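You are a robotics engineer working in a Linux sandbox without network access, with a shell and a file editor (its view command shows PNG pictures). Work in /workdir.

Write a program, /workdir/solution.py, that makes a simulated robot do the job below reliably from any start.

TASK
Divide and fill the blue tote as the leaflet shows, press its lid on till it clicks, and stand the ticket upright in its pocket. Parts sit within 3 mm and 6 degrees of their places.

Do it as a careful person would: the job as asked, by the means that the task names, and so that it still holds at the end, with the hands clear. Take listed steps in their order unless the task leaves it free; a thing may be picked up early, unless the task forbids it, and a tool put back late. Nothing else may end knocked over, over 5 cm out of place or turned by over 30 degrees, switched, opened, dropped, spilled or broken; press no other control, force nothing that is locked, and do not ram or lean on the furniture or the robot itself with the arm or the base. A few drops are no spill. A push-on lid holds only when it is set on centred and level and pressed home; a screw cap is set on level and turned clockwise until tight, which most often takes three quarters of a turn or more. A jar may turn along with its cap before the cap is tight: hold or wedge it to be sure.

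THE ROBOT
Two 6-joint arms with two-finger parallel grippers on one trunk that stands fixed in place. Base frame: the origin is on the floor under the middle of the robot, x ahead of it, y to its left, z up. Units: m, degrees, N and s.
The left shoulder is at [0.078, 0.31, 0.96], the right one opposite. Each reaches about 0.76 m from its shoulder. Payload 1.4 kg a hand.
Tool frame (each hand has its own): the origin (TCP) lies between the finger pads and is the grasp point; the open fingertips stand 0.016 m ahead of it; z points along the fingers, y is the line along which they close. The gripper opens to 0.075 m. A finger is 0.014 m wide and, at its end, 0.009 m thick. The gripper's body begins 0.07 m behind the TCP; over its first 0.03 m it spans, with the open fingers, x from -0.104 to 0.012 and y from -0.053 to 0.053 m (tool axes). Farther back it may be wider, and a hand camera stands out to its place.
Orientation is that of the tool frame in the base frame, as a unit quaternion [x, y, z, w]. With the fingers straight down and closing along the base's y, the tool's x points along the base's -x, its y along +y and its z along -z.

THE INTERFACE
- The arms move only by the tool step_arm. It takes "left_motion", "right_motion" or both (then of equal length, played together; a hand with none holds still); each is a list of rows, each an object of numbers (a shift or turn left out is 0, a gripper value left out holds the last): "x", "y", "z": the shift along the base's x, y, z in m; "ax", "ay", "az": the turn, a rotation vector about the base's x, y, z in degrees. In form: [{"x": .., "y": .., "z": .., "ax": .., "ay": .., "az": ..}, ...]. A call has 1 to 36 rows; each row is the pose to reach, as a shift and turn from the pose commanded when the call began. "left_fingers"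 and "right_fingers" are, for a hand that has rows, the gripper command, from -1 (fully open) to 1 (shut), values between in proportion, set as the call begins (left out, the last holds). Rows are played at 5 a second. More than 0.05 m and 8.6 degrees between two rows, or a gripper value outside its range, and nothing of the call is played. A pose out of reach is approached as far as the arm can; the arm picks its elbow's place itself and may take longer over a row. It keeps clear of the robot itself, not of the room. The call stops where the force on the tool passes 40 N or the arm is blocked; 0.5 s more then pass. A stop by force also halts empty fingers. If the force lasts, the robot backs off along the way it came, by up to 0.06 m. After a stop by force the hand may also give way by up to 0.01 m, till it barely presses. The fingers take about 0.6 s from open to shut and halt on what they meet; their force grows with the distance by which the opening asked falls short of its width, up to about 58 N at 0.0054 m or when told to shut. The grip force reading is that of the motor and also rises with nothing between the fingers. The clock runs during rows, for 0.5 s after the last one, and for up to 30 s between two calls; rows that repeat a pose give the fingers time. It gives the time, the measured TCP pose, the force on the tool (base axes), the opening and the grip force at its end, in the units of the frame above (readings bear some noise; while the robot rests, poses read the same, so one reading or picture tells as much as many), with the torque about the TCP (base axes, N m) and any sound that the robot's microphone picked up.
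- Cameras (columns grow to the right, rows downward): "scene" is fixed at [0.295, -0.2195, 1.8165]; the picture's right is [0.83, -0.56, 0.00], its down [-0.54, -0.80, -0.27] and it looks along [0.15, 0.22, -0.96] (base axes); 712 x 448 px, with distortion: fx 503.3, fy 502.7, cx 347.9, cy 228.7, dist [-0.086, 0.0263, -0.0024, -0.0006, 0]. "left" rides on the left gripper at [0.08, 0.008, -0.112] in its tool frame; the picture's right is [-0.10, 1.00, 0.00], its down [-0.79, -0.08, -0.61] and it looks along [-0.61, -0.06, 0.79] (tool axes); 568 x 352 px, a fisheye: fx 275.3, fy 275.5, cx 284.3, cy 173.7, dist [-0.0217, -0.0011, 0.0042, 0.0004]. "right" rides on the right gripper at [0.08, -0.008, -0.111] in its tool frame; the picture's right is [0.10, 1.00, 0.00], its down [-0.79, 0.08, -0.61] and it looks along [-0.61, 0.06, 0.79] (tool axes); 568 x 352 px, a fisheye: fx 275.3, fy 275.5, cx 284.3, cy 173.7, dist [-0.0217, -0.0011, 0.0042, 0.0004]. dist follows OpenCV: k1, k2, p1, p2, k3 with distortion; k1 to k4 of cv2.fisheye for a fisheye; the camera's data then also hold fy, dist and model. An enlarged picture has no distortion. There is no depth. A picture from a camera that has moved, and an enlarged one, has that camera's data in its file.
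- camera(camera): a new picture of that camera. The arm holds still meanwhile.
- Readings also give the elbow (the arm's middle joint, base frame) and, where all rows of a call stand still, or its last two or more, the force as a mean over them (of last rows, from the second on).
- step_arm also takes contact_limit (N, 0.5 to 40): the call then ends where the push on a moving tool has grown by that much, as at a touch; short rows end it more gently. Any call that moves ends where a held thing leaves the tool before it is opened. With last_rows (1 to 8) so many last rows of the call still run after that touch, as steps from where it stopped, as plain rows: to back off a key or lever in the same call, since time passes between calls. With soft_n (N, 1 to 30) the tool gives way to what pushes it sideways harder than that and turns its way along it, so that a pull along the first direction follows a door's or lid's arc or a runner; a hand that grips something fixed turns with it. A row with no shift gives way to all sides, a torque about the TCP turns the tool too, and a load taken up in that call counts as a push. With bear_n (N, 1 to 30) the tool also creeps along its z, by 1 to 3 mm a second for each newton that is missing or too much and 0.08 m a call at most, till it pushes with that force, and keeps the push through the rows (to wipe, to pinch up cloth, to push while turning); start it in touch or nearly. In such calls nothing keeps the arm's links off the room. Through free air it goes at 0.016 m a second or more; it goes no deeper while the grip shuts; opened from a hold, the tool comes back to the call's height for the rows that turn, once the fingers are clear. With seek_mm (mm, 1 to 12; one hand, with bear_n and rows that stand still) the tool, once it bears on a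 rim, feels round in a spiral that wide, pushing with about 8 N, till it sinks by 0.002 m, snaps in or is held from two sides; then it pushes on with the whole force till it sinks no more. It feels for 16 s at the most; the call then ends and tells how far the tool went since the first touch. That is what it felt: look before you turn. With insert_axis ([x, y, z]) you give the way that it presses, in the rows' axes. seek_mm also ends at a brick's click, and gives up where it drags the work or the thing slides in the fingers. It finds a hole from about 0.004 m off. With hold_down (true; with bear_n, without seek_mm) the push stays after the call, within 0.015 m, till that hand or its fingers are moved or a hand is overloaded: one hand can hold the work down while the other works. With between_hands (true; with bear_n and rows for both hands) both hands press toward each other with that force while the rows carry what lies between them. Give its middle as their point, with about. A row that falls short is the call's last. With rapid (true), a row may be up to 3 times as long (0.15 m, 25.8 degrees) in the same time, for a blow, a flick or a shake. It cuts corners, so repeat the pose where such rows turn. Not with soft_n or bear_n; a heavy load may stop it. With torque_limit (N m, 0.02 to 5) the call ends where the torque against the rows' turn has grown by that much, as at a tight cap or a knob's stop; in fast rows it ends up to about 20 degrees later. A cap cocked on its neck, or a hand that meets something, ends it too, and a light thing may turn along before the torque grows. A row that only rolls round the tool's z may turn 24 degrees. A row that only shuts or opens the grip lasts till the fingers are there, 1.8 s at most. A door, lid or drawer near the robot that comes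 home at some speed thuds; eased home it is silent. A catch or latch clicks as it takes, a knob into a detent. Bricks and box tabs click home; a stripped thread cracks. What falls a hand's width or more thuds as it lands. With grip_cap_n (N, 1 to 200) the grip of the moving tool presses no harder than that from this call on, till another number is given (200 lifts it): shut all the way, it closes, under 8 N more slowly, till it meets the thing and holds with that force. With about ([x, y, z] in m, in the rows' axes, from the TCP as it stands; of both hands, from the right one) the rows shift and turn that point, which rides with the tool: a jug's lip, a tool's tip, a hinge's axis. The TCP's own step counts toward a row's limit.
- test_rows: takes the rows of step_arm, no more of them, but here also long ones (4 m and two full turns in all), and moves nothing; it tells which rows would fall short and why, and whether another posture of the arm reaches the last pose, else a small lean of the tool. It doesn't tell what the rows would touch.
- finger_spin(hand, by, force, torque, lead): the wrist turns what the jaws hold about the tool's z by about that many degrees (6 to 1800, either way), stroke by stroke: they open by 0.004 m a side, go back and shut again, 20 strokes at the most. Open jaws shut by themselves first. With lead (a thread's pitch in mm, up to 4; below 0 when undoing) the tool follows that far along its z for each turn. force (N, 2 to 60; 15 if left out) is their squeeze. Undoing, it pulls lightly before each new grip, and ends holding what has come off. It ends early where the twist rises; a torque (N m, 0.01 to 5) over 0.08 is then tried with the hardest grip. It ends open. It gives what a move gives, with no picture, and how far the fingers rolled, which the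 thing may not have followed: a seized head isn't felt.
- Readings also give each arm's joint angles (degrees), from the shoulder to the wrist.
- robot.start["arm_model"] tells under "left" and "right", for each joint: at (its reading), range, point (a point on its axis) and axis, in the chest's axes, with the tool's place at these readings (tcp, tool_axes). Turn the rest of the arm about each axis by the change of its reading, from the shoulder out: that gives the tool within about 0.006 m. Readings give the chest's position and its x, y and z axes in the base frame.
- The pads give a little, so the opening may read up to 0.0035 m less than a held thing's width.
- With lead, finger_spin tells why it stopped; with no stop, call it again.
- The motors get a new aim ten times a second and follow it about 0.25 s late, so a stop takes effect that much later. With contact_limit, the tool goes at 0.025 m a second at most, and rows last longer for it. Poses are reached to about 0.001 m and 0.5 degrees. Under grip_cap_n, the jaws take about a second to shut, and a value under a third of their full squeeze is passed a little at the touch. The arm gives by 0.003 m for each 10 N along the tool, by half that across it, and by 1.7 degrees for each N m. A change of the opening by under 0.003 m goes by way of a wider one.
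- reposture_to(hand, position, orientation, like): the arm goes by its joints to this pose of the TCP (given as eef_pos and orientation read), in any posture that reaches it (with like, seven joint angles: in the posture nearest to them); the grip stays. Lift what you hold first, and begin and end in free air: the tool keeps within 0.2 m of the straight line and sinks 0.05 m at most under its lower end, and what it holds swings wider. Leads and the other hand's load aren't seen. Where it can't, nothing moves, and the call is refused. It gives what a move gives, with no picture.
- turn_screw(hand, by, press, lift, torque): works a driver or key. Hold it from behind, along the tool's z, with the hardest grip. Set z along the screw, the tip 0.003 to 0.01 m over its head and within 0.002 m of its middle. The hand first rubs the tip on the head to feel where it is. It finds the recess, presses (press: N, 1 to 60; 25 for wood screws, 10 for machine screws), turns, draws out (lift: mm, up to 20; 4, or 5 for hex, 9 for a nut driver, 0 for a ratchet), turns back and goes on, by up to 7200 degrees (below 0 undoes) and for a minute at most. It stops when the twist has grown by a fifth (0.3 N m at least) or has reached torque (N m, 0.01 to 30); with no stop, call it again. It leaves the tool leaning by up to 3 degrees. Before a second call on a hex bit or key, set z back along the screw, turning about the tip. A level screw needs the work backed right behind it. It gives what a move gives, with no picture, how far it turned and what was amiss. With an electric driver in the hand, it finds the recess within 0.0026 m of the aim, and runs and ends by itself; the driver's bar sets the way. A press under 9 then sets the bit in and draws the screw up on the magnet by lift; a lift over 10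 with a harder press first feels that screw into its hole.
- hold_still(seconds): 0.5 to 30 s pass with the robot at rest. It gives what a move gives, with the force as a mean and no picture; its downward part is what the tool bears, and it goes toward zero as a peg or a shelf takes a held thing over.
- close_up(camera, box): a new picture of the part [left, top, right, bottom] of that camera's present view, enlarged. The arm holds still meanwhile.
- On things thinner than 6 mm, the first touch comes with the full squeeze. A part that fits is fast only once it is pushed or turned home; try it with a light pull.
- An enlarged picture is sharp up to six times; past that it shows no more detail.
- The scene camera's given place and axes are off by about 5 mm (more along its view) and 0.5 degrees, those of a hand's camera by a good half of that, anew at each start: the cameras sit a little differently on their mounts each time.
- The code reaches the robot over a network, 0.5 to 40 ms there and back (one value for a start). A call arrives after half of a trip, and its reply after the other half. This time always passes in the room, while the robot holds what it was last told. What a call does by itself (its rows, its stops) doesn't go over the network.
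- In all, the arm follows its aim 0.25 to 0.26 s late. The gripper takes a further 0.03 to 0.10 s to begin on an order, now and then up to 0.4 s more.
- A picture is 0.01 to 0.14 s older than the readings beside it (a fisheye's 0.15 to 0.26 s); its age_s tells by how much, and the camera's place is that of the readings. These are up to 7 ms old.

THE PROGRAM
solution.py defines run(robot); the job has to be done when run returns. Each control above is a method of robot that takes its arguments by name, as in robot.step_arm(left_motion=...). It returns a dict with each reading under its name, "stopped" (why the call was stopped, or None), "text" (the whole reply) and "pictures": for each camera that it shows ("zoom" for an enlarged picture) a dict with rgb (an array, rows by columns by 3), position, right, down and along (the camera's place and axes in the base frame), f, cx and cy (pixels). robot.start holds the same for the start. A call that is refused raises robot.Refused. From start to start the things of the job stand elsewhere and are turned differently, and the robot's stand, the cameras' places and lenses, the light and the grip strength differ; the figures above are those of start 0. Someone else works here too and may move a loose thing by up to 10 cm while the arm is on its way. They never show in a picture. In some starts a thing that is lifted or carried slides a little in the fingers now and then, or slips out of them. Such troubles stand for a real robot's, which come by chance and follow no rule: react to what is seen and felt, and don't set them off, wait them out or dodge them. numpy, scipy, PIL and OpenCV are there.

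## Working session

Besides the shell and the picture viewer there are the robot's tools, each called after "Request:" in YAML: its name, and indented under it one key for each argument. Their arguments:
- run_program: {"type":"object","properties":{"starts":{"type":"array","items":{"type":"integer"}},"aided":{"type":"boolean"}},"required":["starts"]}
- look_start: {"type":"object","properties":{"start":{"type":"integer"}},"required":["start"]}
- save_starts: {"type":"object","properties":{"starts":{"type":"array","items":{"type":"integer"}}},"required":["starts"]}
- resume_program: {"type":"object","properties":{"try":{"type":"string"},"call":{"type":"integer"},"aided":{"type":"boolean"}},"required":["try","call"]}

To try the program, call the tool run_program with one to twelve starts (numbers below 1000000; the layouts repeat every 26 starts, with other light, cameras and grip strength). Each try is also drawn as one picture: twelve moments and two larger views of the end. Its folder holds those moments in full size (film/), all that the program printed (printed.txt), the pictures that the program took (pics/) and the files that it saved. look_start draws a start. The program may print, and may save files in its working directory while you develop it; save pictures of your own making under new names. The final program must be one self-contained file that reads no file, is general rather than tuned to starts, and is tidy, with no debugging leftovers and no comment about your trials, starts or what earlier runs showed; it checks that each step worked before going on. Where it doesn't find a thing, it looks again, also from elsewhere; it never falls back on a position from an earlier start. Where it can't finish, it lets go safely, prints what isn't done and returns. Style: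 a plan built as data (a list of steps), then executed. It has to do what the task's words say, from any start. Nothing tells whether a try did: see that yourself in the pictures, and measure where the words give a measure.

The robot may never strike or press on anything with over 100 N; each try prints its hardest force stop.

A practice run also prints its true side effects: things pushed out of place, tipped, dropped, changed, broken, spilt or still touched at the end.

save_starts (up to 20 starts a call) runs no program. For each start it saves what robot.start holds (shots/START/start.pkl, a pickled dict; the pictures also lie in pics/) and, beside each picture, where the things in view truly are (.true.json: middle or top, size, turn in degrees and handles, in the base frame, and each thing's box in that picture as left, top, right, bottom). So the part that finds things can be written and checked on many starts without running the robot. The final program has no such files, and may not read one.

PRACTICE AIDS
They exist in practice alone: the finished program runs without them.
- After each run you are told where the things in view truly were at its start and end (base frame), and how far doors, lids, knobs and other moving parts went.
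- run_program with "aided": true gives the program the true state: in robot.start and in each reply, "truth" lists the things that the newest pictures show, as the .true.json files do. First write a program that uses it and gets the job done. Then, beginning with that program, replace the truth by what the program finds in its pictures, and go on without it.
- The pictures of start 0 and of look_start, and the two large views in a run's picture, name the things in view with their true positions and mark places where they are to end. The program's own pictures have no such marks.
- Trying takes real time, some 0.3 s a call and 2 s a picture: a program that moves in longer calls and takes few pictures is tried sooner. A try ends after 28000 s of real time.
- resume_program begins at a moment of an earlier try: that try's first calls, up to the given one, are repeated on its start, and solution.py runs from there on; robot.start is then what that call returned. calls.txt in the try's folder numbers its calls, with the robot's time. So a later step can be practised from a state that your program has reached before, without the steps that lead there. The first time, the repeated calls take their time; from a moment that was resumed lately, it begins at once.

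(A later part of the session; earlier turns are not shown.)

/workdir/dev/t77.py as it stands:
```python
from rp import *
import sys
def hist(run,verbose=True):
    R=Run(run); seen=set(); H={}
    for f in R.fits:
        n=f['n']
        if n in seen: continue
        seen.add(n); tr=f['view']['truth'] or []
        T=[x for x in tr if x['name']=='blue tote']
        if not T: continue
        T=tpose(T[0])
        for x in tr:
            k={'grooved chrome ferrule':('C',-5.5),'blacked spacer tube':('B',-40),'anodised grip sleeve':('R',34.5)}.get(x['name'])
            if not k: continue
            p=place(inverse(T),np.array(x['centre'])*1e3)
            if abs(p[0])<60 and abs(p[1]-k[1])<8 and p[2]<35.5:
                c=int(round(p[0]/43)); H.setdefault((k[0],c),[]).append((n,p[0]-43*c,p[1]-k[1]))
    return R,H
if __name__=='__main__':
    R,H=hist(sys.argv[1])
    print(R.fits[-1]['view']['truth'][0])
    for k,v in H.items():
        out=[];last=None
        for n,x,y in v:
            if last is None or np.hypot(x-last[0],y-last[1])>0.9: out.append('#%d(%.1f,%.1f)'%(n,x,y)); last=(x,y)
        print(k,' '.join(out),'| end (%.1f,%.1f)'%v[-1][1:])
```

```bash
cd /workdir/dev; cp final_v3.py ../solution.py; for s in 248 241 247; do echo == $s; python3 t77.py 055_start$s; grep -E "SPOIL|SHIFT|PLACED (red|chrome|black)|width|Trouble" ../runs/055_start$s/notes.txt | cut -c1-170; done
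```

```text
== 248
{'name': 'blue tote', 'centre': [0.373, 0.0, 0.765], 'size': [0.132, 0.126, 0.044], 'yaw': 135.0, 'tilt': 0, 'foot_top_z': [0.743, 0.787]}
('R', 0) #174(0.0,-0.2) #371(0.7,0.6) #401(2.1,0.6) | end (2.1,0.6)
('R', -1) #199(1.3,0.6) | end (1.3,0.6)
('R', 1) #229(0.1,0.6) #653(-0.6,-0.2) #658(0.1,0.6) | end (0.1,0.6)
('C', 0) #287(0.0,-1.2) #316(2.8,-1.2) | end (2.8,-1.2)
('C', -1) #316(0.6,0.2) | end (0.6,0.2)
('C', 1) #340(-1.3,1.0) | end (-1.3,1.0)
('B', 0) #475(0.7,0.1) #597(0.0,-2.0) | end (0.0,-2.0)
('B', -1) #497(-0.1,0.1) #597(-0.1,-1.3) | end (-0.1,-1.3)
('B', 1) #525(0.1,0.1) #546(0.1,-1.3) | end (0.1,-1.3)
#38 width 2.1
#54 width 1.6
#73 width 1.8
#103 width 1.5
#128 width 1.5
#155 width 34.8
#174 PLACED red sleeve True [ 0.6 35.6  3.6] [ 0.6  1.1 -0.4  0.  -0.1 -0. ]
#183 width 34.7
#199 PLACED red sleeve True [-40.8  35.7   3.6] [ 2.2  1.2 -0.4  0.  -0.1 -0. ]
#215 width 34.6
#229 PLACED red sleeve True [43.9 35.2  3.6] [ 0.9  0.7 -0.4 -0.  -0.1 -0. ]
#230 PLACED red sleeve True [ 1.6 34.7  3.7] [ 1.6  0.2 -0.3 -0.  -0.   0. ]
#230 SHIFT red sleeve left 22 -90 58 [ 0.7 34.7]
#248 PLACED red sleeve True [ 1.3 34.7  3.7] [ 1.3  0.2 -0.3 -0.  -0.   0. ]
#249 PLACED red sleeve True [-40.4  34.9   3.7] [ 2.6  0.4 -0.3 -0.   0.   0. ]
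#249 SHIFT red sleeve left 22 -135 58 [-41.2  34.9]
#265 PLACED red sleeve True [-40.7  34.7   3.6] [ 2.3  0.2 -0.4 -0.1 -0.   0. ]
#266 PLACED red sleeve True [43.2 35.1  3.5] [ 0.2  0.6 -0.5 -0.1 -0.   0. ]
#273 width 29.4
#287 PLACED chrome ferrule True [ 0.8 -5.7  4. ] [ 0.8 -0.2  0.  -0.  -0.  -0. ]
#295 width 29.4
#316 PLACED chrome ferrule True [-42.1  -4.4   4. ] [ 0.9  1.1  0.  -0.   0.  -0. ]
#322 width 29.7
#340 PLACED chrome ferrule True [42.5 -3.4  4. ] [-0.5  2.1  0.  -0.1 -0.   0. ]
#341 PLACED chrome ferrule True [ 3.1 -6.2  4.1] [ 3.1 -0.7  0.1 -0.   0.   0. ]
#341 SPOIL -4
#341 SHIFT chrome ferrule left 28 -45 52 [-0.4 -5.5]
#357 PLACED chrome ferrule True [ 3.6 -6.6  4. ] [ 3.6 -1.1  0.   0.   0.1  0. ]
#357 SHIFT chrome ferrule left 22 -45 52 [ 3.  -7.1]
#371 PLACED chrome ferrule True [ 3.5 -6.6  4. ] [ 3.5 -1.1  0.   0.1  0.1  0. ]
#371 SHIFT chrome ferrule left 22 -45 52 [ 2.9 -7.2]
#385 PLACED chrome ferrule True [ 3.5 -6.6  4. ] [ 3.5 -1.1  0.   0.1  0.1  0. ]
#385 SHIFT chrome ferrule left 22 -45 52 [ 2.9 -7.2]
#401 PLACED chrome ferrule True [ 3.5 -6.7  4. ] [ 3.5 -1.2  0.   0.1  0.  -0. ]
#401 SHIFT chrome ferrule left 22 -45 52 [ 2.9 -7.2]
#415 PLACED chrome ferrule True [ 3.5 -6.7  4. ] [ 3.5 -1.2 -0.   0.1  0.1 -0. ]
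#415 SHIFT chrome ferrule left 22 -45 52 [ 2.9 -7.3]
#431 PLACED chrome ferrule True [ 3.5 -6.6  4. ] [ 3.5 -1.1  0.   0.1  0.1  0. ]
#432 PLACED chrome ferrule True [-41.8  -4.8   4. ] [ 1.2  0.7  0.  -0.   0.1 -0. ]
#433 PLACED chrome ferrule True [42.8 -3.8  4. ] [-0.2  1.7 -0.  -0.   0.   0. ]
#433 SPOIL -4
#433 SHIFT chrome ferrule left 22 -45 52 [42.6 -5.5]
#449 PLACED chrome ferrule True [43.2 -3.7  3.9] [ 0.2  1.8 -0.1  0.   0.  -0. ]
#458 width 24.400000000000002
#475 PLACED black tube True [  0.9 -39.    4.2] [ 0.9  1.   0.2 -0.   0.  -0. ]
#481 width 25.0
#497 PLACED black tube True [-42.6 -38.7   4. ] [ 0.4  1.3 -0.   0.  -0.   0. ]
#503 width 23.900000000000002
#525 PLACED black tube True [ 43.3 -39.6   3.9] [ 0.3  0.4 -0.1  0.   0.1  0. ]
#526 PLACED black tube True [  0.7 -39.2   4.1] [ 0.7  0.8  0.1 -0.  -0.   0. ]
#526 SPOIL 6
#526 SHIFT black tube right 22 0 35.0 [  0.6 -40. ]
#546 PLACED black tube True [  1.  -38.9   4.2] [ 1.   1.1  0.2 -0.   0.   0. ]
#547 PLACED black tube True [-42.6 -38.8   4. ] [ 0.4  1.2  0.  -0.   0.  -0. ]
#547 SPOIL -6
#547 SHIFT black tube right 22 0 47.0 [-43.6 -40. ]
#569 PLACED black tube True [-42.4 -39.3   4.1] [ 0.6  0.7  0.1 -0.1  0.   0. ]
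#570 PLACED black tube True [ 43.8 -40.    3.9] [ 0.8  0.  -0.1  0.1  0.1  0. ]
#576 width 63.0
#637 width 62.7
== 241
{'name': 'blue tote', 'centre': [0.317, 0.05, 0.765], 'size': [0.132, 0.126, 0.044], 'yaw': 150.0, 'tilt': 0, 'foot_top_z': [0.743, 0.787]}
('R', 0) #179(-0.5,-0.8) #543(1.5,-1.2) | end (0.8,-1.2)
('R', -1) #207(-1.0,-1.6) #543(1.1,-1.2) #574(0.4,-2.0) | end (0.4,-2.0)
('R', 1) #231(-2.9,0.7) #543(-0.8,-0.4) #574(-1.5,0.4) | end (-1.5,0.4)
('C', 0) #287(-0.4,-1.1) #543(1.0,-1.5) | end (1.0,-1.5)
('C', -1) #308(0.1,-1.4) | end (0.1,-1.4)
('C', 1) #333(-1.3,0.1) #543(0.0,-1.1) | end (-0.8,-0.8)
('B', 0) #399(1.1,0.8) #574(2.5,0.4) | end (2.5,0.4)
('B', -1) #421(1.7,-1.8) #574(2.6,-1.3) | end (2.6,-1.3)
('B', 1) #462(-0.7,1.4) #543(0.1,0.3) #574(0.7,1.1) #579(-0.2,0.6) | end (-0.2,0.6)
#52 width 1.9
#66 width 1.9
#79 width 1.6
#97 width 1.3
#123 width 1.7
#142 width 1.8
#165 width 35.2
#179 PLACED red sleeve True [ 0.  34.3  3.8] [ 0.  -0.2 -0.2  0.  -0.  -0. ]
#188 width 34.3
#207 PLACED red sleeve True [-43.5  33.6   3.9] [-0.5 -0.9 -0.1  0.  -0.  -0. ]
#215 width 34.9
#231 PLACED red sleeve True [42.1 34.7  3.8] [-0.9  0.2 -0.2 -0.  -0.1  0. ]
#232 PLACED red sleeve True [ 0.9 33.1  3.8] [ 0.9 -1.4 -0.2 -0.  -0.  -0. ]
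#232 SHIFT red sleeve left 22 -105 58 [ 0.1 33.5]
#246 PLACED red sleeve True [ 0.5 33.1  3.8] [ 0.5 -1.4 -0.2  0.   0.  -0. ]
#247 PLACED red sleeve True [-42.1  33.2   3.8] [ 0.9 -1.3 -0.2  0.   0.  -0. ]
#247 SHIFT red sleeve left 22 -90 58 [-42.9  33.4]
#263 PLACED red sleeve True [-42.4  33.1   3.6] [ 0.6 -1.4 -0.4 -0.  -0.1  0. ]
#264 PLACED red sleeve True [41.1 35.   3.2] [-1.9  0.5 -0.8 -0.1 -0.1 -0. ]
#271 width 28.6
#287 PLACED chrome ferrule True [ 0.5 -6.3  4.1] [ 0.5 -0.8  0.1  0.   0.  -0. ]
#293 width 28.6
#308 PLACED chrome ferrule True [-42.8  -6.1   4. ] [ 0.2 -0.6  0.  -0.  -0.  -0. ]
#318 width 29.4
#333 PLACED chrome ferrule True [42.2 -7.6  4.1] [-0.8 -2.1  0.1  0.1 -0.1 -0. ]
#334 PLACED chrome ferrule True [ 0.9 -8.1  3.9] [ 0.9 -2.6 -0.1  0.1 -0.   0. ]
#334 SPOIL 4
#334 SHIFT chrome ferrule right 22 45 52 [ 0.4 -5.5]
#356 PLACED chrome ferrule True [ 0.1 -6.8  4.1] [ 0.1 -1.3  0.1 -0.1  0.1 -0. ]
#357 PLACED chrome ferrule True [-43.2  -6.4   4.1] [-0.2 -0.9  0.1  0.  -0.  -0. ]
#358 PLACED chrome ferrule True [42.2 -6.3  3.9] [-0.8 -0.8 -0.1 -0.   0.   0. ]
#358 SPOIL 4
#358 SHIFT chrome ferrule right 22 45 52 [43.4 -5.5]
#372 PLACED chrome ferrule True [41.7 -6.2  4.1] [-1.3 -0.7  0.1 -0.   0.   0. ]
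#381 width 23.8
#399 PLACED black tube True [  1.2 -39.    4.1] [1.2 1.  0.1 0.  0.1 0. ]
#407 width 24.0
#421 PLACED black tube True [-40.5 -40.5   4.1] [ 2.5 -0.5  0.1 -0.   0.  -0. ]
#421 SHIFT black tube right 22 -30 47.0 [-40.9 -41.2]
#439 PLACED black tube True [-40.5 -40.4   4.1] [ 2.5 -0.4  0.1 -0.   0.  -0. ]
#446 width 24.7
#462 PLACED black tube True [ 42.5 -39.1   4.1] [-0.5  0.9  0.1 -0.   0.  -0. ]
#463 PLACED black tube True [  1.3 -39.3   4. ] [ 1.3  0.7  0.   0.   0.  -0. ]
#463 SPOIL -6
#463 SHIFT black tube left 22 -45 47.0 [ -0.6 -40. ]
#478 PLACED black tube True [  2.  -39.6   4. ] [ 2.   0.4  0.  -0.   0.   0. ]
#479 PLACED black tube True [-40.  -40.9   3.9] [ 3.  -0.9 -0.1  0.   0.  -0. ]
#479 SPOIL -6
#479 SHIFT black tube right 22 0 47.0 [-43.6 -40. ]
#497 PLACED black tube True [-40.5 -40.7   4.2] [ 2.5 -0.7  0.2 -0.   0.1 -0. ]
#497 SHIFT black tube right 22 -30 40.0 [-40.5 -41.6]
#511 PLACED black tube True [-40.5 -40.4   4.1] [ 2.5 -0.4  0.1 -0.   0.  -0. ]
#512 PLACED black tube True [ 42.1 -39.    4. ] [-0.9  1.  -0.   0.1  0.  -0. ]
#521 width 63.1
#556 width 62.6
== 247
{'name': 'blue tote', 'centre': [0.305, -0.004, 0.765], 'size': [0.132, 0.126, 0.044], 'yaw': 145.0, 'tilt': 0, 'foot_top_z': [0.743, 0.787]}
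('R', -1) #221(1.9,-0.2) #341(1.3,0.6) #414(1.9,-0.2) #545(1.6,-1.6) #634(2.2,-2.4) | end (2.2,-2.4)
('B', 0) #414(-0.1,1.7) #510(-1.5,2.0) #634(-0.9,1.2) | end (-0.9,1.2)
('C', 0) #414(0.3,-2.0) | end (0.3,-2.0)
('C', 1) #414(1.4,-0.4) #579(0.8,0.4) #634(1.4,-0.4) | end (1.4,-0.4)
('C', -1) #414(-1.1,-1.3) #634(-0.5,-2.1) | end (-0.5,-2.1)
('R', 0) #414(-0.9,-0.1) #545(-0.3,-0.9) | end (-0.3,-0.9)
('R', 1) #414(-0.9,-0.5) #545(-1.7,-1.1) #579(-0.9,-0.5) #634(-1.7,-1.1) | end (-1.7,-1.1)
('B', -1) #439(0.8,-0.9) #510(1.4,-1.7) #564(0.8,-0.9) #634(1.4,-1.7) | end (1.4,-1.7)
('B', 1) #478(-1.4,-2.0) #552(-0.6,-1.5) #634(-0.8,-2.8) #639(-1.4,-2.0) | end (-1.4,-2.0)
#41 width 2.1
#56 width 1.9
#70 width 1.7
#103 width 1.9
#123 width 1.9
#140 width 1.6
#160 width 1.6
#180 width 35.0
#194 PLACED red sleeve True [-0.6 35.2  3.8] [-0.6  0.7 -0.2  0.   0.1 -0. ]
#202 width 35.3
#221 PLACED red sleeve True [-40.9  34.    3.8] [ 2.1 -0.5 -0.2 -0.  -0.  -0. ]
#229 width 35.4
#268 PLACED red sleeve True [42.5 33.5  3.7] [-0.5 -1.  -0.3  0.   0.  -0. ]
#269 PLACED red sleeve True [-0.4 34.   3.7] [-0.4 -0.5 -0.3  0.   0.  -0. ]
#269 SHIFT red sleeve right 22 75 58 [ 0.3 34. ]
#285 PLACED red sleeve False [-0.  34.5  4. ] [-0.  0.  0. -0. -0. -0.]
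#286 PLACED red sleeve True [-42.1  34.4   3.6] [ 0.9 -0.1 -0.4  0.   0.1  0. ]
#286 SHIFT red sleeve left 22 -135 58 [-41.3  34.2]
#302 PLACED red sleeve True [-41.2  34.    3.8] [ 1.8 -0.5 -0.2 -0.  -0.   0. ]
#303 PLACED red sleeve True [42.  33.3  3.6] [-1.  -1.2 -0.4 -0.1  0.  -0. ]
#310 width 28.7
#326 PLACED chrome ferrule True [-0.2 -6.5  4.1] [-0.2 -1.   0.1  0.   0.1 -0. ]
#334 width 28.6
#350 PLACED chrome ferrule True [-43.6  -5.8   4. ] [-0.6 -0.3  0.  -0.  -0.   0. ]
#358 width 29.3
#374 PLACED chrome ferrule True [43.9 -5.   4. ] [ 0.9  0.5  0.  -0.   0.1 -0. ]
#375 PLACED chrome ferrule True [-0.3 -6.7  4. ] [-0.3 -1.2  0.   0.   0.1  0. ]
#376 PLACED chrome ferrule True [-43.6  -6.2   4. ] [-0.6 -0.7  0.   0.   0.1  0. ]
#377 PLACED chrome ferrule True [43.8 -5.   4. ] [ 0.8  0.5  0.  -0.   0.1  0. ]
#377 SHIFT chrome ferrule right 22 45 52 [42.6 -5.5]
#393 PLACED chrome ferrule True [44.3 -5.7  3.9] [ 1.3 -0.2 -0.1  0.   0.1  0. ]
#400 width 24.299999999999997
#414 PLACED black tube True [ -0.6 -37.6   4.1] [-0.6  2.4  0.1 -0.   0.   0. ]
#421 width 24.2
#439 PLACED black tube True [-41.7 -40.3   4. ] [ 1.3 -0.3  0.   0.  -0.   0. ]
#462 width 24.5
#478 PLACED black tube True [ 42.  -41.7   3.9] [-1.  -1.7 -0.1  0.1  0.   0. ]
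#479 PLACED black tube True [ -0.5 -37.9   4.1] [-0.5  2.1  0.1  0.  -0.   0. ]
#479 SHIFT black tube right 22 0 35.0 [ -0.6 -40. ]
#495 PLACED black tube True [ -0.4 -37.7   4.1] [-0.4  2.3  0.1 -0.   0.   0. ]
#496 PLACED black tube True [-41.8 -40.3   4.1] [ 1.2 -0.3  0.1  0.   0.  -0. ]
#496 SPOIL 6
#496 SHIFT black tube right 22 -30 35.0 [-42.4 -40. ]
#510 PLACED black tube True [-41.6 -40.6   4. ] [ 1.4 -0.6 -0.   0.   0.  -0. ]
#511 PLACED black tube True [ 42.  -41.5   4.1] [-1.  -1.5  0.1 -0.   0.  -0. ]
#525 width 63.2
#615 width 62.6
```

```bash
cd /workdir/dev; for s in 248 241; do echo == $s; grep -E "SHIFT|centre" ../runs/055_start$s/notes.txt | cut -c1-120 | head -80; done; sed -n 1,176p src/e_arm.py
```

```text
== 248
#230 SHIFT red sleeve left 22 -90 58 [ 0.7 34.7]
#239 centre 26 [ -8.    0.2 -11.6]
#240 centre 20 [-7.2  0.1 -7.4]
#241 centre 14 [-4.   0.2 -2.3]
#242 centre 9 [-3.4  0.1  2.9]
#243 centre 4 [-2.3  0.1  6.7]
#244 centre 0 [ 0.5 -0.6 10.4]
#245 centre -1 [ 0.5 -0.6 10.4]
#246 centre -2 [ 0.9  0.2 12. ]
#249 SHIFT red sleeve left 22 -135 58 [-41.2  34.9]
#256 centre 26 [-10.7  -0.  -13.9]
#257 centre 20 [-7.2 -1.  -7.9]
#258 centre 14 [-5.2 -0.6 -2.3]
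#259 centre 9 [-3.3 -0.6  2.3]
#260 centre 4 [-1.6 -0.6  6.5]
#261 centre 0 [ 0.3 -0.5 11.4]
#262 centre -1 [ 1.8 -0.3 12.5]
#263 centre -2 [ 1.8 -0.3 12.5]
#341 SHIFT chrome ferrule left 28 -45 52 [-0.4 -5.5]
#348 centre 26 [-12.6  -0.3 -12.7]
#349 centre 20 [-9.4 -0.1 -7. ]
#350 centre 14 [-5.6  0.2 -2.4]
#351 centre 9 [-4.1 -1.7  1.7]
#352 centre 4 [-1.  -0.5  5.3]
#353 centre 0 [-0.3 -0.4  8.5]
#354 centre -1 [ 0.2 -0.5  9.6]
#355 centre -2 [ 1.4 -0.3 11.6]
#357 SHIFT chrome ferrule left 22 -45 52 [ 3.  -7.1]
#362 centre 26 [ -9.3   0.6 -14. ]
#363 centre 20 [-7.4 -0.1 -7.5]
#364 centre 14 [-5.6 -1.  -3.8]
#365 centre 9 [-3.3 -0.7  1.3]
#366 centre 4 [-1.4 -0.6  5.8]
#367 centre 0 [ 0.4 -0.2  9.3]
#368 centre -1 [ 1.  -0.1 10.5]
#369 centre -2 [ 0.7 -0.4 10.6]
#371 SHIFT chrome ferrule left 22 -45 52 [ 2.9 -7.2]
#376 centre 26 [ -9.   -1.1 -14. ]
#377 centre 20 [-7.7 -1.3 -7.6]
#378 centre 14 [-5.5 -0.6 -3.7]
#379 centre 9 [-3.4 -0.8  2. ]
#380 centre 4 [-0.8  0.   6.4]
#381 centre 0 [0.3 1.1 9. ]
#382 centre -1 [ 0.7  0.7 11. ]
#383 centre -2 [ 1.1 -0.3 12.1]
#385 SHIFT chrome ferrule left 22 -45 52 [ 2.9 -7.2]
#392 centre 26 [ -9.3  -0.  -14. ]
#393 centre 20 [-7.9 -2.1 -8.1]
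#394 centre 14 [-4.5 -0.5 -3.7]
#395 centre 9 [-0.9  0.5  2.5]
#396 centre 4 [-2.2  1.2  6.1]
#397 centre 0 [-1.5 -0.1  8.5]
#398 centre -1 [-0.3  0.3 10.4]
#399 centre -2 [ 0.9 -0.1 11.4]
#401 SHIFT chrome ferrule left 22 -45 52 [ 2.9 -7.2]
#406 centre 26 [-10.8   0.4 -14.4]
#407 centre 20 [-7.   0.6 -8.5]
#408 centre 14 [-5.4 -0.8 -3.8]
#409 centre 9 [-3.  -0.7  1.9]
#410 centre 4 [-2.1 -0.6  6.6]
#411 centre 0 [-0.3 -1.4 10.3]
#412 centre -1 [ 2.9  0.8 12.5]
#413 centre -2 [ 1.8  0.9 12.4]
#415 SHIFT chrome ferrule left 22 -45 52 [ 2.9 -7.3]
#422 centre 26 [-10.3  -1.2 -15.5]
#423 centre 20 [-7.2 -0.9 -8.7]
#424 centre 14 [-4.1 -0.1 -2.9]
#425 centre 9 [-3.1 -0.5  0.7]
#426 centre 4 [-1.4 -0.3  7.2]
#427 centre 0 [ 1.4  0.1 10.1]
#428 centre -1 [ 1.   1.4 11.7]
#429 centre -2 [ 1.2  1.7 12.3]
#433 SHIFT chrome ferrule left 22 -45 52 [42.6 -5.5]
#440 centre 26 [ -9.4   0.7 -12.4]
#441 centre 20 [ -8.7  -0.6 -10.1]
#442 centre 14 [-4.5 -0.2 -3.1]
#443 centre 9 [-4.  -1.1  0.8]
#444 centre 4 [-1.6 -1.   6.3]
#445 centre 0 [0.1 0.3 9.6]
#446 centre -1 [ 0.7 -0.5 10.9]
== 241
#232 SHIFT red sleeve left 22 -105 58 [ 0.1 33.5]
#237 centre 26 [ -7.7   0.1 -13.1]
#238 centre 20 [-7.8 -0.  -8.7]
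#239 centre 14 [-4.6 -0.  -2.5]
#240 centre 9 [-3.4 -0.1  1.7]
#241 centre 4 [-0.8  0.   6.5]
#242 centre 0 [-0.2 -0.1  9.9]
#243 centre -1 [-1.  -0.2 10.5]
#244 centre -2 [ 1.4  0.  12.1]
#247 SHIFT red sleeve left 22 -90 58 [-42.9  33.4]
#254 centre 26 [ -8.4  -0.6 -14. ]
#255 centre 20 [-7.8 -0.4 -9.4]
#256 centre 14 [-4.3 -0.1 -2.5]
#257 centre 9 [-3.2  0.3  1.8]
#258 centre 4 [-1.8  0.2  6.1]
#259 centre 0 [-1.1 -0.1  9.7]
#260 centre -1 [ 0.7 -0.4 10.8]
#261 centre -2 [ 0.6  0.2 12.1]
#334 SHIFT chrome ferrule right 22 45 52 [ 0.4 -5.5]
#347 centre 26 [ -9.9   0.  -14.3]
#348 centre 20 [-7.5 -0.1 -8.4]
#349 centre 14 [-6.3  0.  -3.3]
#350 centre 9 [-3.   0.4  1.2]
#351 centre 4 [-1.4 -0.1  6. ]
#352 centre 0 [-0.  -0.7 10.4]
#353 centre -1 [ 0.5 -0.4 11. ]
#354 centre -2 [-0.5 -0.6 11.4]
#358 SHIFT chrome ferrule right 22 45 52 [43.4 -5.5]
#363 centre 26 [ -8.5  -0.3 -13.8]
#364 centre 20 [-7.6 -0.5 -9.3]
#365 centre 14 [-4.9 -0.3 -2.9]
#366 centre 9 [-3.5 -0.6  1.3]
#367 centre 4 [-2.4  1.7  7.3]
#368 centre 0 [-1.7  1.3  9.9]
#369 centre -1 [ 0.7 -0.1 11.2]
#370 centre -2 [ 0.1  0.  12.1]
#421 SHIFT black tube right 22 -30 47.0 [-40.9 -41.2]
#430 centre 26 [ -9.5   0.4 -13.4]
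#431 centre 20 [-7.6  0.4 -8.3]
#432 centre 14 [-4.8  0.1 -3.6]
#433 centre 9 [-3.9  0.6  1.3]
#434 centre 4 [-1.3  0.4  6.2]
#435 centre 0 [-0.3  0.6 10. ]
#436 centre -1 [ 0.6  0.4 10.9]
#437 centre -2 [-0.4 -0.1 11.1]
#463 SHIFT black tube left 22 -45 47.0 [ -0.6 -40. ]
#469 centre 26 [ -9.2   0.  -13.9]
#470 centre 20 [-6.5  0.6 -8.2]
#471 centre 14 [-5.4  0.7 -4. ]
#472 centre 9 [-4.  -0.3  1. ]
#473 centre 4 [-1.8  0.1  5.8]
#474 centre 0 [ 0.5 -0.2 10. ]
#475 centre -1 [ 0.4 -0.8 10.5]
#476 centre -2 [ 0.3 -0.3 11.5]
#479 SHIFT black tube right 22 0 47.0 [-43.6 -40. ]
#488 centre 26 [ -7.4   0.9 -12.6]
#489 centre 20 [-7.4  0.5 -9. ]
#490 centre 14 [-6.9  0.2 -4.3]
#491 centre 9 [-3.2  0.3  1.9]
#492 centre 4 [-2.4  0.9  6.1]
#493 centre 0 [-0.8 -0.   9.8]
#494 centre -1 [ 0.2  0.9 11.1]
#495 centre -2 [ 0.6  0.1 11.6]
#497 SHIFT black tube right 22 -30 40.0 [-40.5 -41.6]
#502 centre 26 [ -9.8   1.5 -14.1]
#503 centre 20 [-7.   0.6 -7.6]
#504 centre 14 [-4.  -0.6 -2.9]
#505 centre 9 [-4.1  0.1  1.5]
#506 centre 4 [-2.3  0.1  6.2]
#507 centre 0 [ 0.6 -0.4  9.6]
#508 centre -1 [ 1.8 -0.6 11.6]
#509 centre -2 [ 2.6  0.1 12.1]
# ---------------------------------------------------------------- moving the arms

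OPEN, FULL_FORCE = 75.0, 200
ROW_SHIFT, ROW_TURN = 42.0, 7.5
RUN_UP = np.array([1.5, 0, 2.0, 0, 2.0, 2.5])
SLACK = np.array([0, 1.1, 1.1, 0.9, 0, 0])
OVERRUN = np.array([5, 2, 4, 2, 2, 3])
AIM_RANGE = JOINT_LOW - OVERRUN, JOINT_HIGH + OVERRUN


class Trouble(Exception):
    """A step didn't go as it should."""


class Arm:
    """One arm. Its poses are those that the camera calibration takes for the true ones."""

    def __init__(self, robot, side):
        self.robot, self.side, self.sign = robot, side, 1 if side == "left" else -1
        self.lens = robot.start["pictures"][side]
        self.offset, self.heard, self.gain = np.zeros(6), "", white_balance(self.lens["rgb"])
        self.read(robot.start)
        self.aim = forward(self.sign, self.q)
        camera = shift(*1000 * np.array(self.lens["position"]))
        axes = np.transpose([self.lens[axis] for axis in ("right", "down", "along")])
        camera[:3, :3] = Rotation.from_matrix(axes).as_matrix()
        tool = shift(*1000 * np.array(robot.start[side + "_eef_pos"]))
        tool[:3, :3] = Rotation.from_quat(robot.start[side + "_orientation"]).as_matrix()
        self.mount = self.nominal_mount = inverse(tool) @ camera
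        self.target = self.pose

    def read(self, reply):
        self.reply, self.q = reply, np.delete(reply[self.side + "_joint angles"], 2)
        self.heard += str(reply.get("heard", ""))
        self.width = 1000 * reply[self.side + "_width"]

    @property
    def pose(self):
        return forward(self.sign, self.q + self.offset)

    def eye_at(self, q):
        return forward(self.sign, q + self.offset) @ self.mount

    def joints(self, pose):
        return backward(self.sign, pose) - self.offset

    def margin(self, pose):
        """How many degrees the nearest joint stays from the end of its range."""
        q = self.joints(pose)
        return min((q - JOINT_LOW).min(), (JOINT_HIGH - q).min())

    def radial(self, point):
        return bearing(point[:3] - arm_base(self.sign))

    def within_reach(self, pose):
        """The pose, drawn towards the shoulder as far as the elbow needs."""
        way = turn("z", self.radial(pose[:, 3]))[:3, 0]
        for _ in range(100):
            q = self.joints(pose)
            if q[2] < JOINT_LOW[2]:
                pose = shift(*-3 * way) @ pose
            elif q[3] > JOINT_HIGH[3] - 2:
                pose = shift(*-2 * way[:2], -2) @ pose
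            else:
                break
        return pose

    def play(self, path, width=None, **options):
        """Send a list of joint positions as rows; tell whether they were all played."""
        path = list(np.clip(path, *AIM_RANGE))
        poses = [forward(self.sign, q) for start, end in zip([backward(self.sign, self.aim)] + path, path)
                 for q in self.rows_to(start, end, ROW_SHIFT + 5)]
        if width is not None:
            options[self.side + "_fingers"] = float(np.clip(1 - 2 * width / OPEN, -1, 1))
        for first in range(0, len(poses), 20):
            rows = [dict(zip(("x", "y", "z", "ax", "ay", "az"),
                             map(float, np.r_[(pose - self.aim)[:3, 3] / 1000, untwist(pose @ inverse(self.aim))[3:]])))
                    for pose in poses[first:first + 20]]
            self.read(self.robot.step_arm(**{self.side + "_motion": rows}, **options))
            self.aim = poses[first + len(rows) - 1]
            fell_short = any(words in self.reply["text"] for words in ("commanded pose now", "out of reach"))
            if self.reply["stopped"] or fell_short:
                self.aim, self.target = forward(self.sign, self.q), self.pose
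                if self.reply["stopped"]:
                    raise Trouble(f"the {self.side} arm stopped: {self.reply['stopped']}")
                return False
        return True

    def rows_to(self, start, end, step=ROW_SHIFT):
        """Joint positions from `start` to `end`, evenly spaced, the height changing evenly too."""
        heights = forward(self.sign, start)[2, 3], forward(self.sign, end)[2, 3]
        for count in itertools.count(1):
            poses = [forward(self.sign, q) for q in np.linspace(start, end, count + 1)]
            moves = np.array([untwist(inverse(a) @ b) for a, b in zip(poses, poses[1:])])
            if (np.linalg.norm(moves.reshape(-1, 2, 3), axis=2) <= (step, ROW_TURN)).all():
                break
        return [backward(self.sign, shift(z=max(0, z - pose[2, 3])) @ pose).clip(*AIM_RANGE)
                for pose, z in zip(poses, np.linspace(*heights, count + 1))][1:-1] + [end]

    def move(self, *poses, step=ROW_SHIFT, rest=0, **options):
        """Go through the poses, pausing for a row at each corner and for `rest` rows at the end."""
        path = [backward(self.sign, self.aim)]
        for pose in poses:
            path += self.rows_to(path[-1], self.joints(pose), step)
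            path.append(path[-1])
        self.target = poses[-1]
        return self.play(path[1:-1] + path[-1:] * rest, **options)

    def settle(self, pose, rise=30, **options):
        """Come down on a pose with every joint running its usual way, so that friction repeats."""
        end, above = self.joints(pose), self.joints(self.within_reach(shift(z=rise) @ pose))
        above[1] = min(above[1], end[1] - 2.3)
        if abs(above[3] - end[3]) < 2.3:
            above[3] = end[3] + 2.3 * np.sign(end[3] - self.joints(shift(z=-15) @ pose)[3])
        outside = above - RUN_UP * np.where(end - above > -0.3, 1, -1)
        path = [backward(self.sign, self.aim)]
        if self.target[2, 3] < pose[2, 3] + rise - 5:
            lifted = self.within_reach(shift(z=pose[2, 3] + rise - self.target[2, 3]) @ self.target)
            path += self.rows_to(path[-1], self.joints(lifted))
            path.append(path[-1])
        path += self.rows_to(path[-1], outside) + [outside, (outside + above) / 2, above]
        path += self.rows_to(above, end, 11) + [end, end]
        self.target = pose
        if self.play(path[1:], **options) and np.linalg.norm((self.pose - pose)[:3, 3]) < 25:
            note("miss", self.q - end, end - above)
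            miss = untwist(inverse(self.aim) @ forward(self.sign, self.q))
            trust = np.clip(abs(miss) / [3, 3, 3, 1.2, 1.2, 1.2], 0.3, 0.8)
            self.aim = self.aim @ twist(trust * miss)

    def drag(self, pose):
        """Go to a pose against friction, adding to each joint's aim what it still falls short by."""
        end, extra = self.joints(pose), np.zeros(6)
        self.move(pose, step=5, rest=2)
        for _ in range(4):
            extra = np.clip(extra + 0.8 * (end - self.q), -6, 6)
            self.play([end + extra] * 3)

    def lift(self, height, **options):
        """Rise straight up: the joints first take up their slack, so that they all start together."""
        start = self.joints(self.target)
        self.target = self.within_reach(shift(z=height) @ self.target)
        low = self.joints(self.within_reach(shift(z=min(height, 25)) @ forward(self.sign, start + self.offset)))
        slack = SLACK * np.clip((low - start) / 0.5, -1, 1)
        path = [start] + self.rows_to(start, low, 9) + self.rows_to(low, self.joints(self.target), 25)
        return self.play([backward(self.sign, self.aim)] + [q + slack for q in path + path[-1:]], **options)

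    def pressing(self, pose, depth):
        """The joint positions that make the springy arm push straight down at a pose."""
        q = self.joints(pose)
        lever = np.array([forward(self.sign, q + step)[2, 3] - forward(self.sign, q)[2, 3] for step in np.eye(6)])
        return q - depth * lever / (lever @ lever)

    def grip(self, width, force=FULL_FORCE):
        """Move the fingers; the jolt of their meeting a thing can stop the call, which is then repeated."""
        rows = 3 if force == FULL_FORCE else 7
        for _ in range(2):
            with contextlib.suppress(Trouble):
                return self.play([backward(self.sign, self.aim)] * rows, width, grip_cap_n=force)
        raise Trouble(f"the {self.side} fingers are hindered")

    def photograph(self, points):
        """An enlarged picture that holds the given points, as far as the camera sees them."""
        local = place(inverse(self.eye_at(self.q)), points)
        off_axis = np.hypot(local[:, 0], local[:, 1]) + 1e-9
        pixels = local[:, :2] * (self.lens["f"] * np.arctan2(off_axis, local[:, 2]) / off_axis)[:, None]
        pixels += self.lens["cx"], self.lens["cy"]
        low, high = pixels.min(0).clip([60, 0], [440, 190]), pixels.max(0).clip([120, 60], [508, 260])
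        box = [int(v) for v in np.r_[low, np.maximum(high, low + 60)]]
        return self.robot.close_up(camera=self.side, box=box)["pictures"]["zoom"]

    def viewpoint(self, point, distance, heading, tilt, lean=0.0):
        """The tool pose from which the camera sees a point well clear of the fingers."""
        pose = pointing(heading, tilt, lean)
        return shift(*(point[:3] - place(pose @ self.mount, distance * np.array([0, -0.29, 0.96])))) @ pose
```

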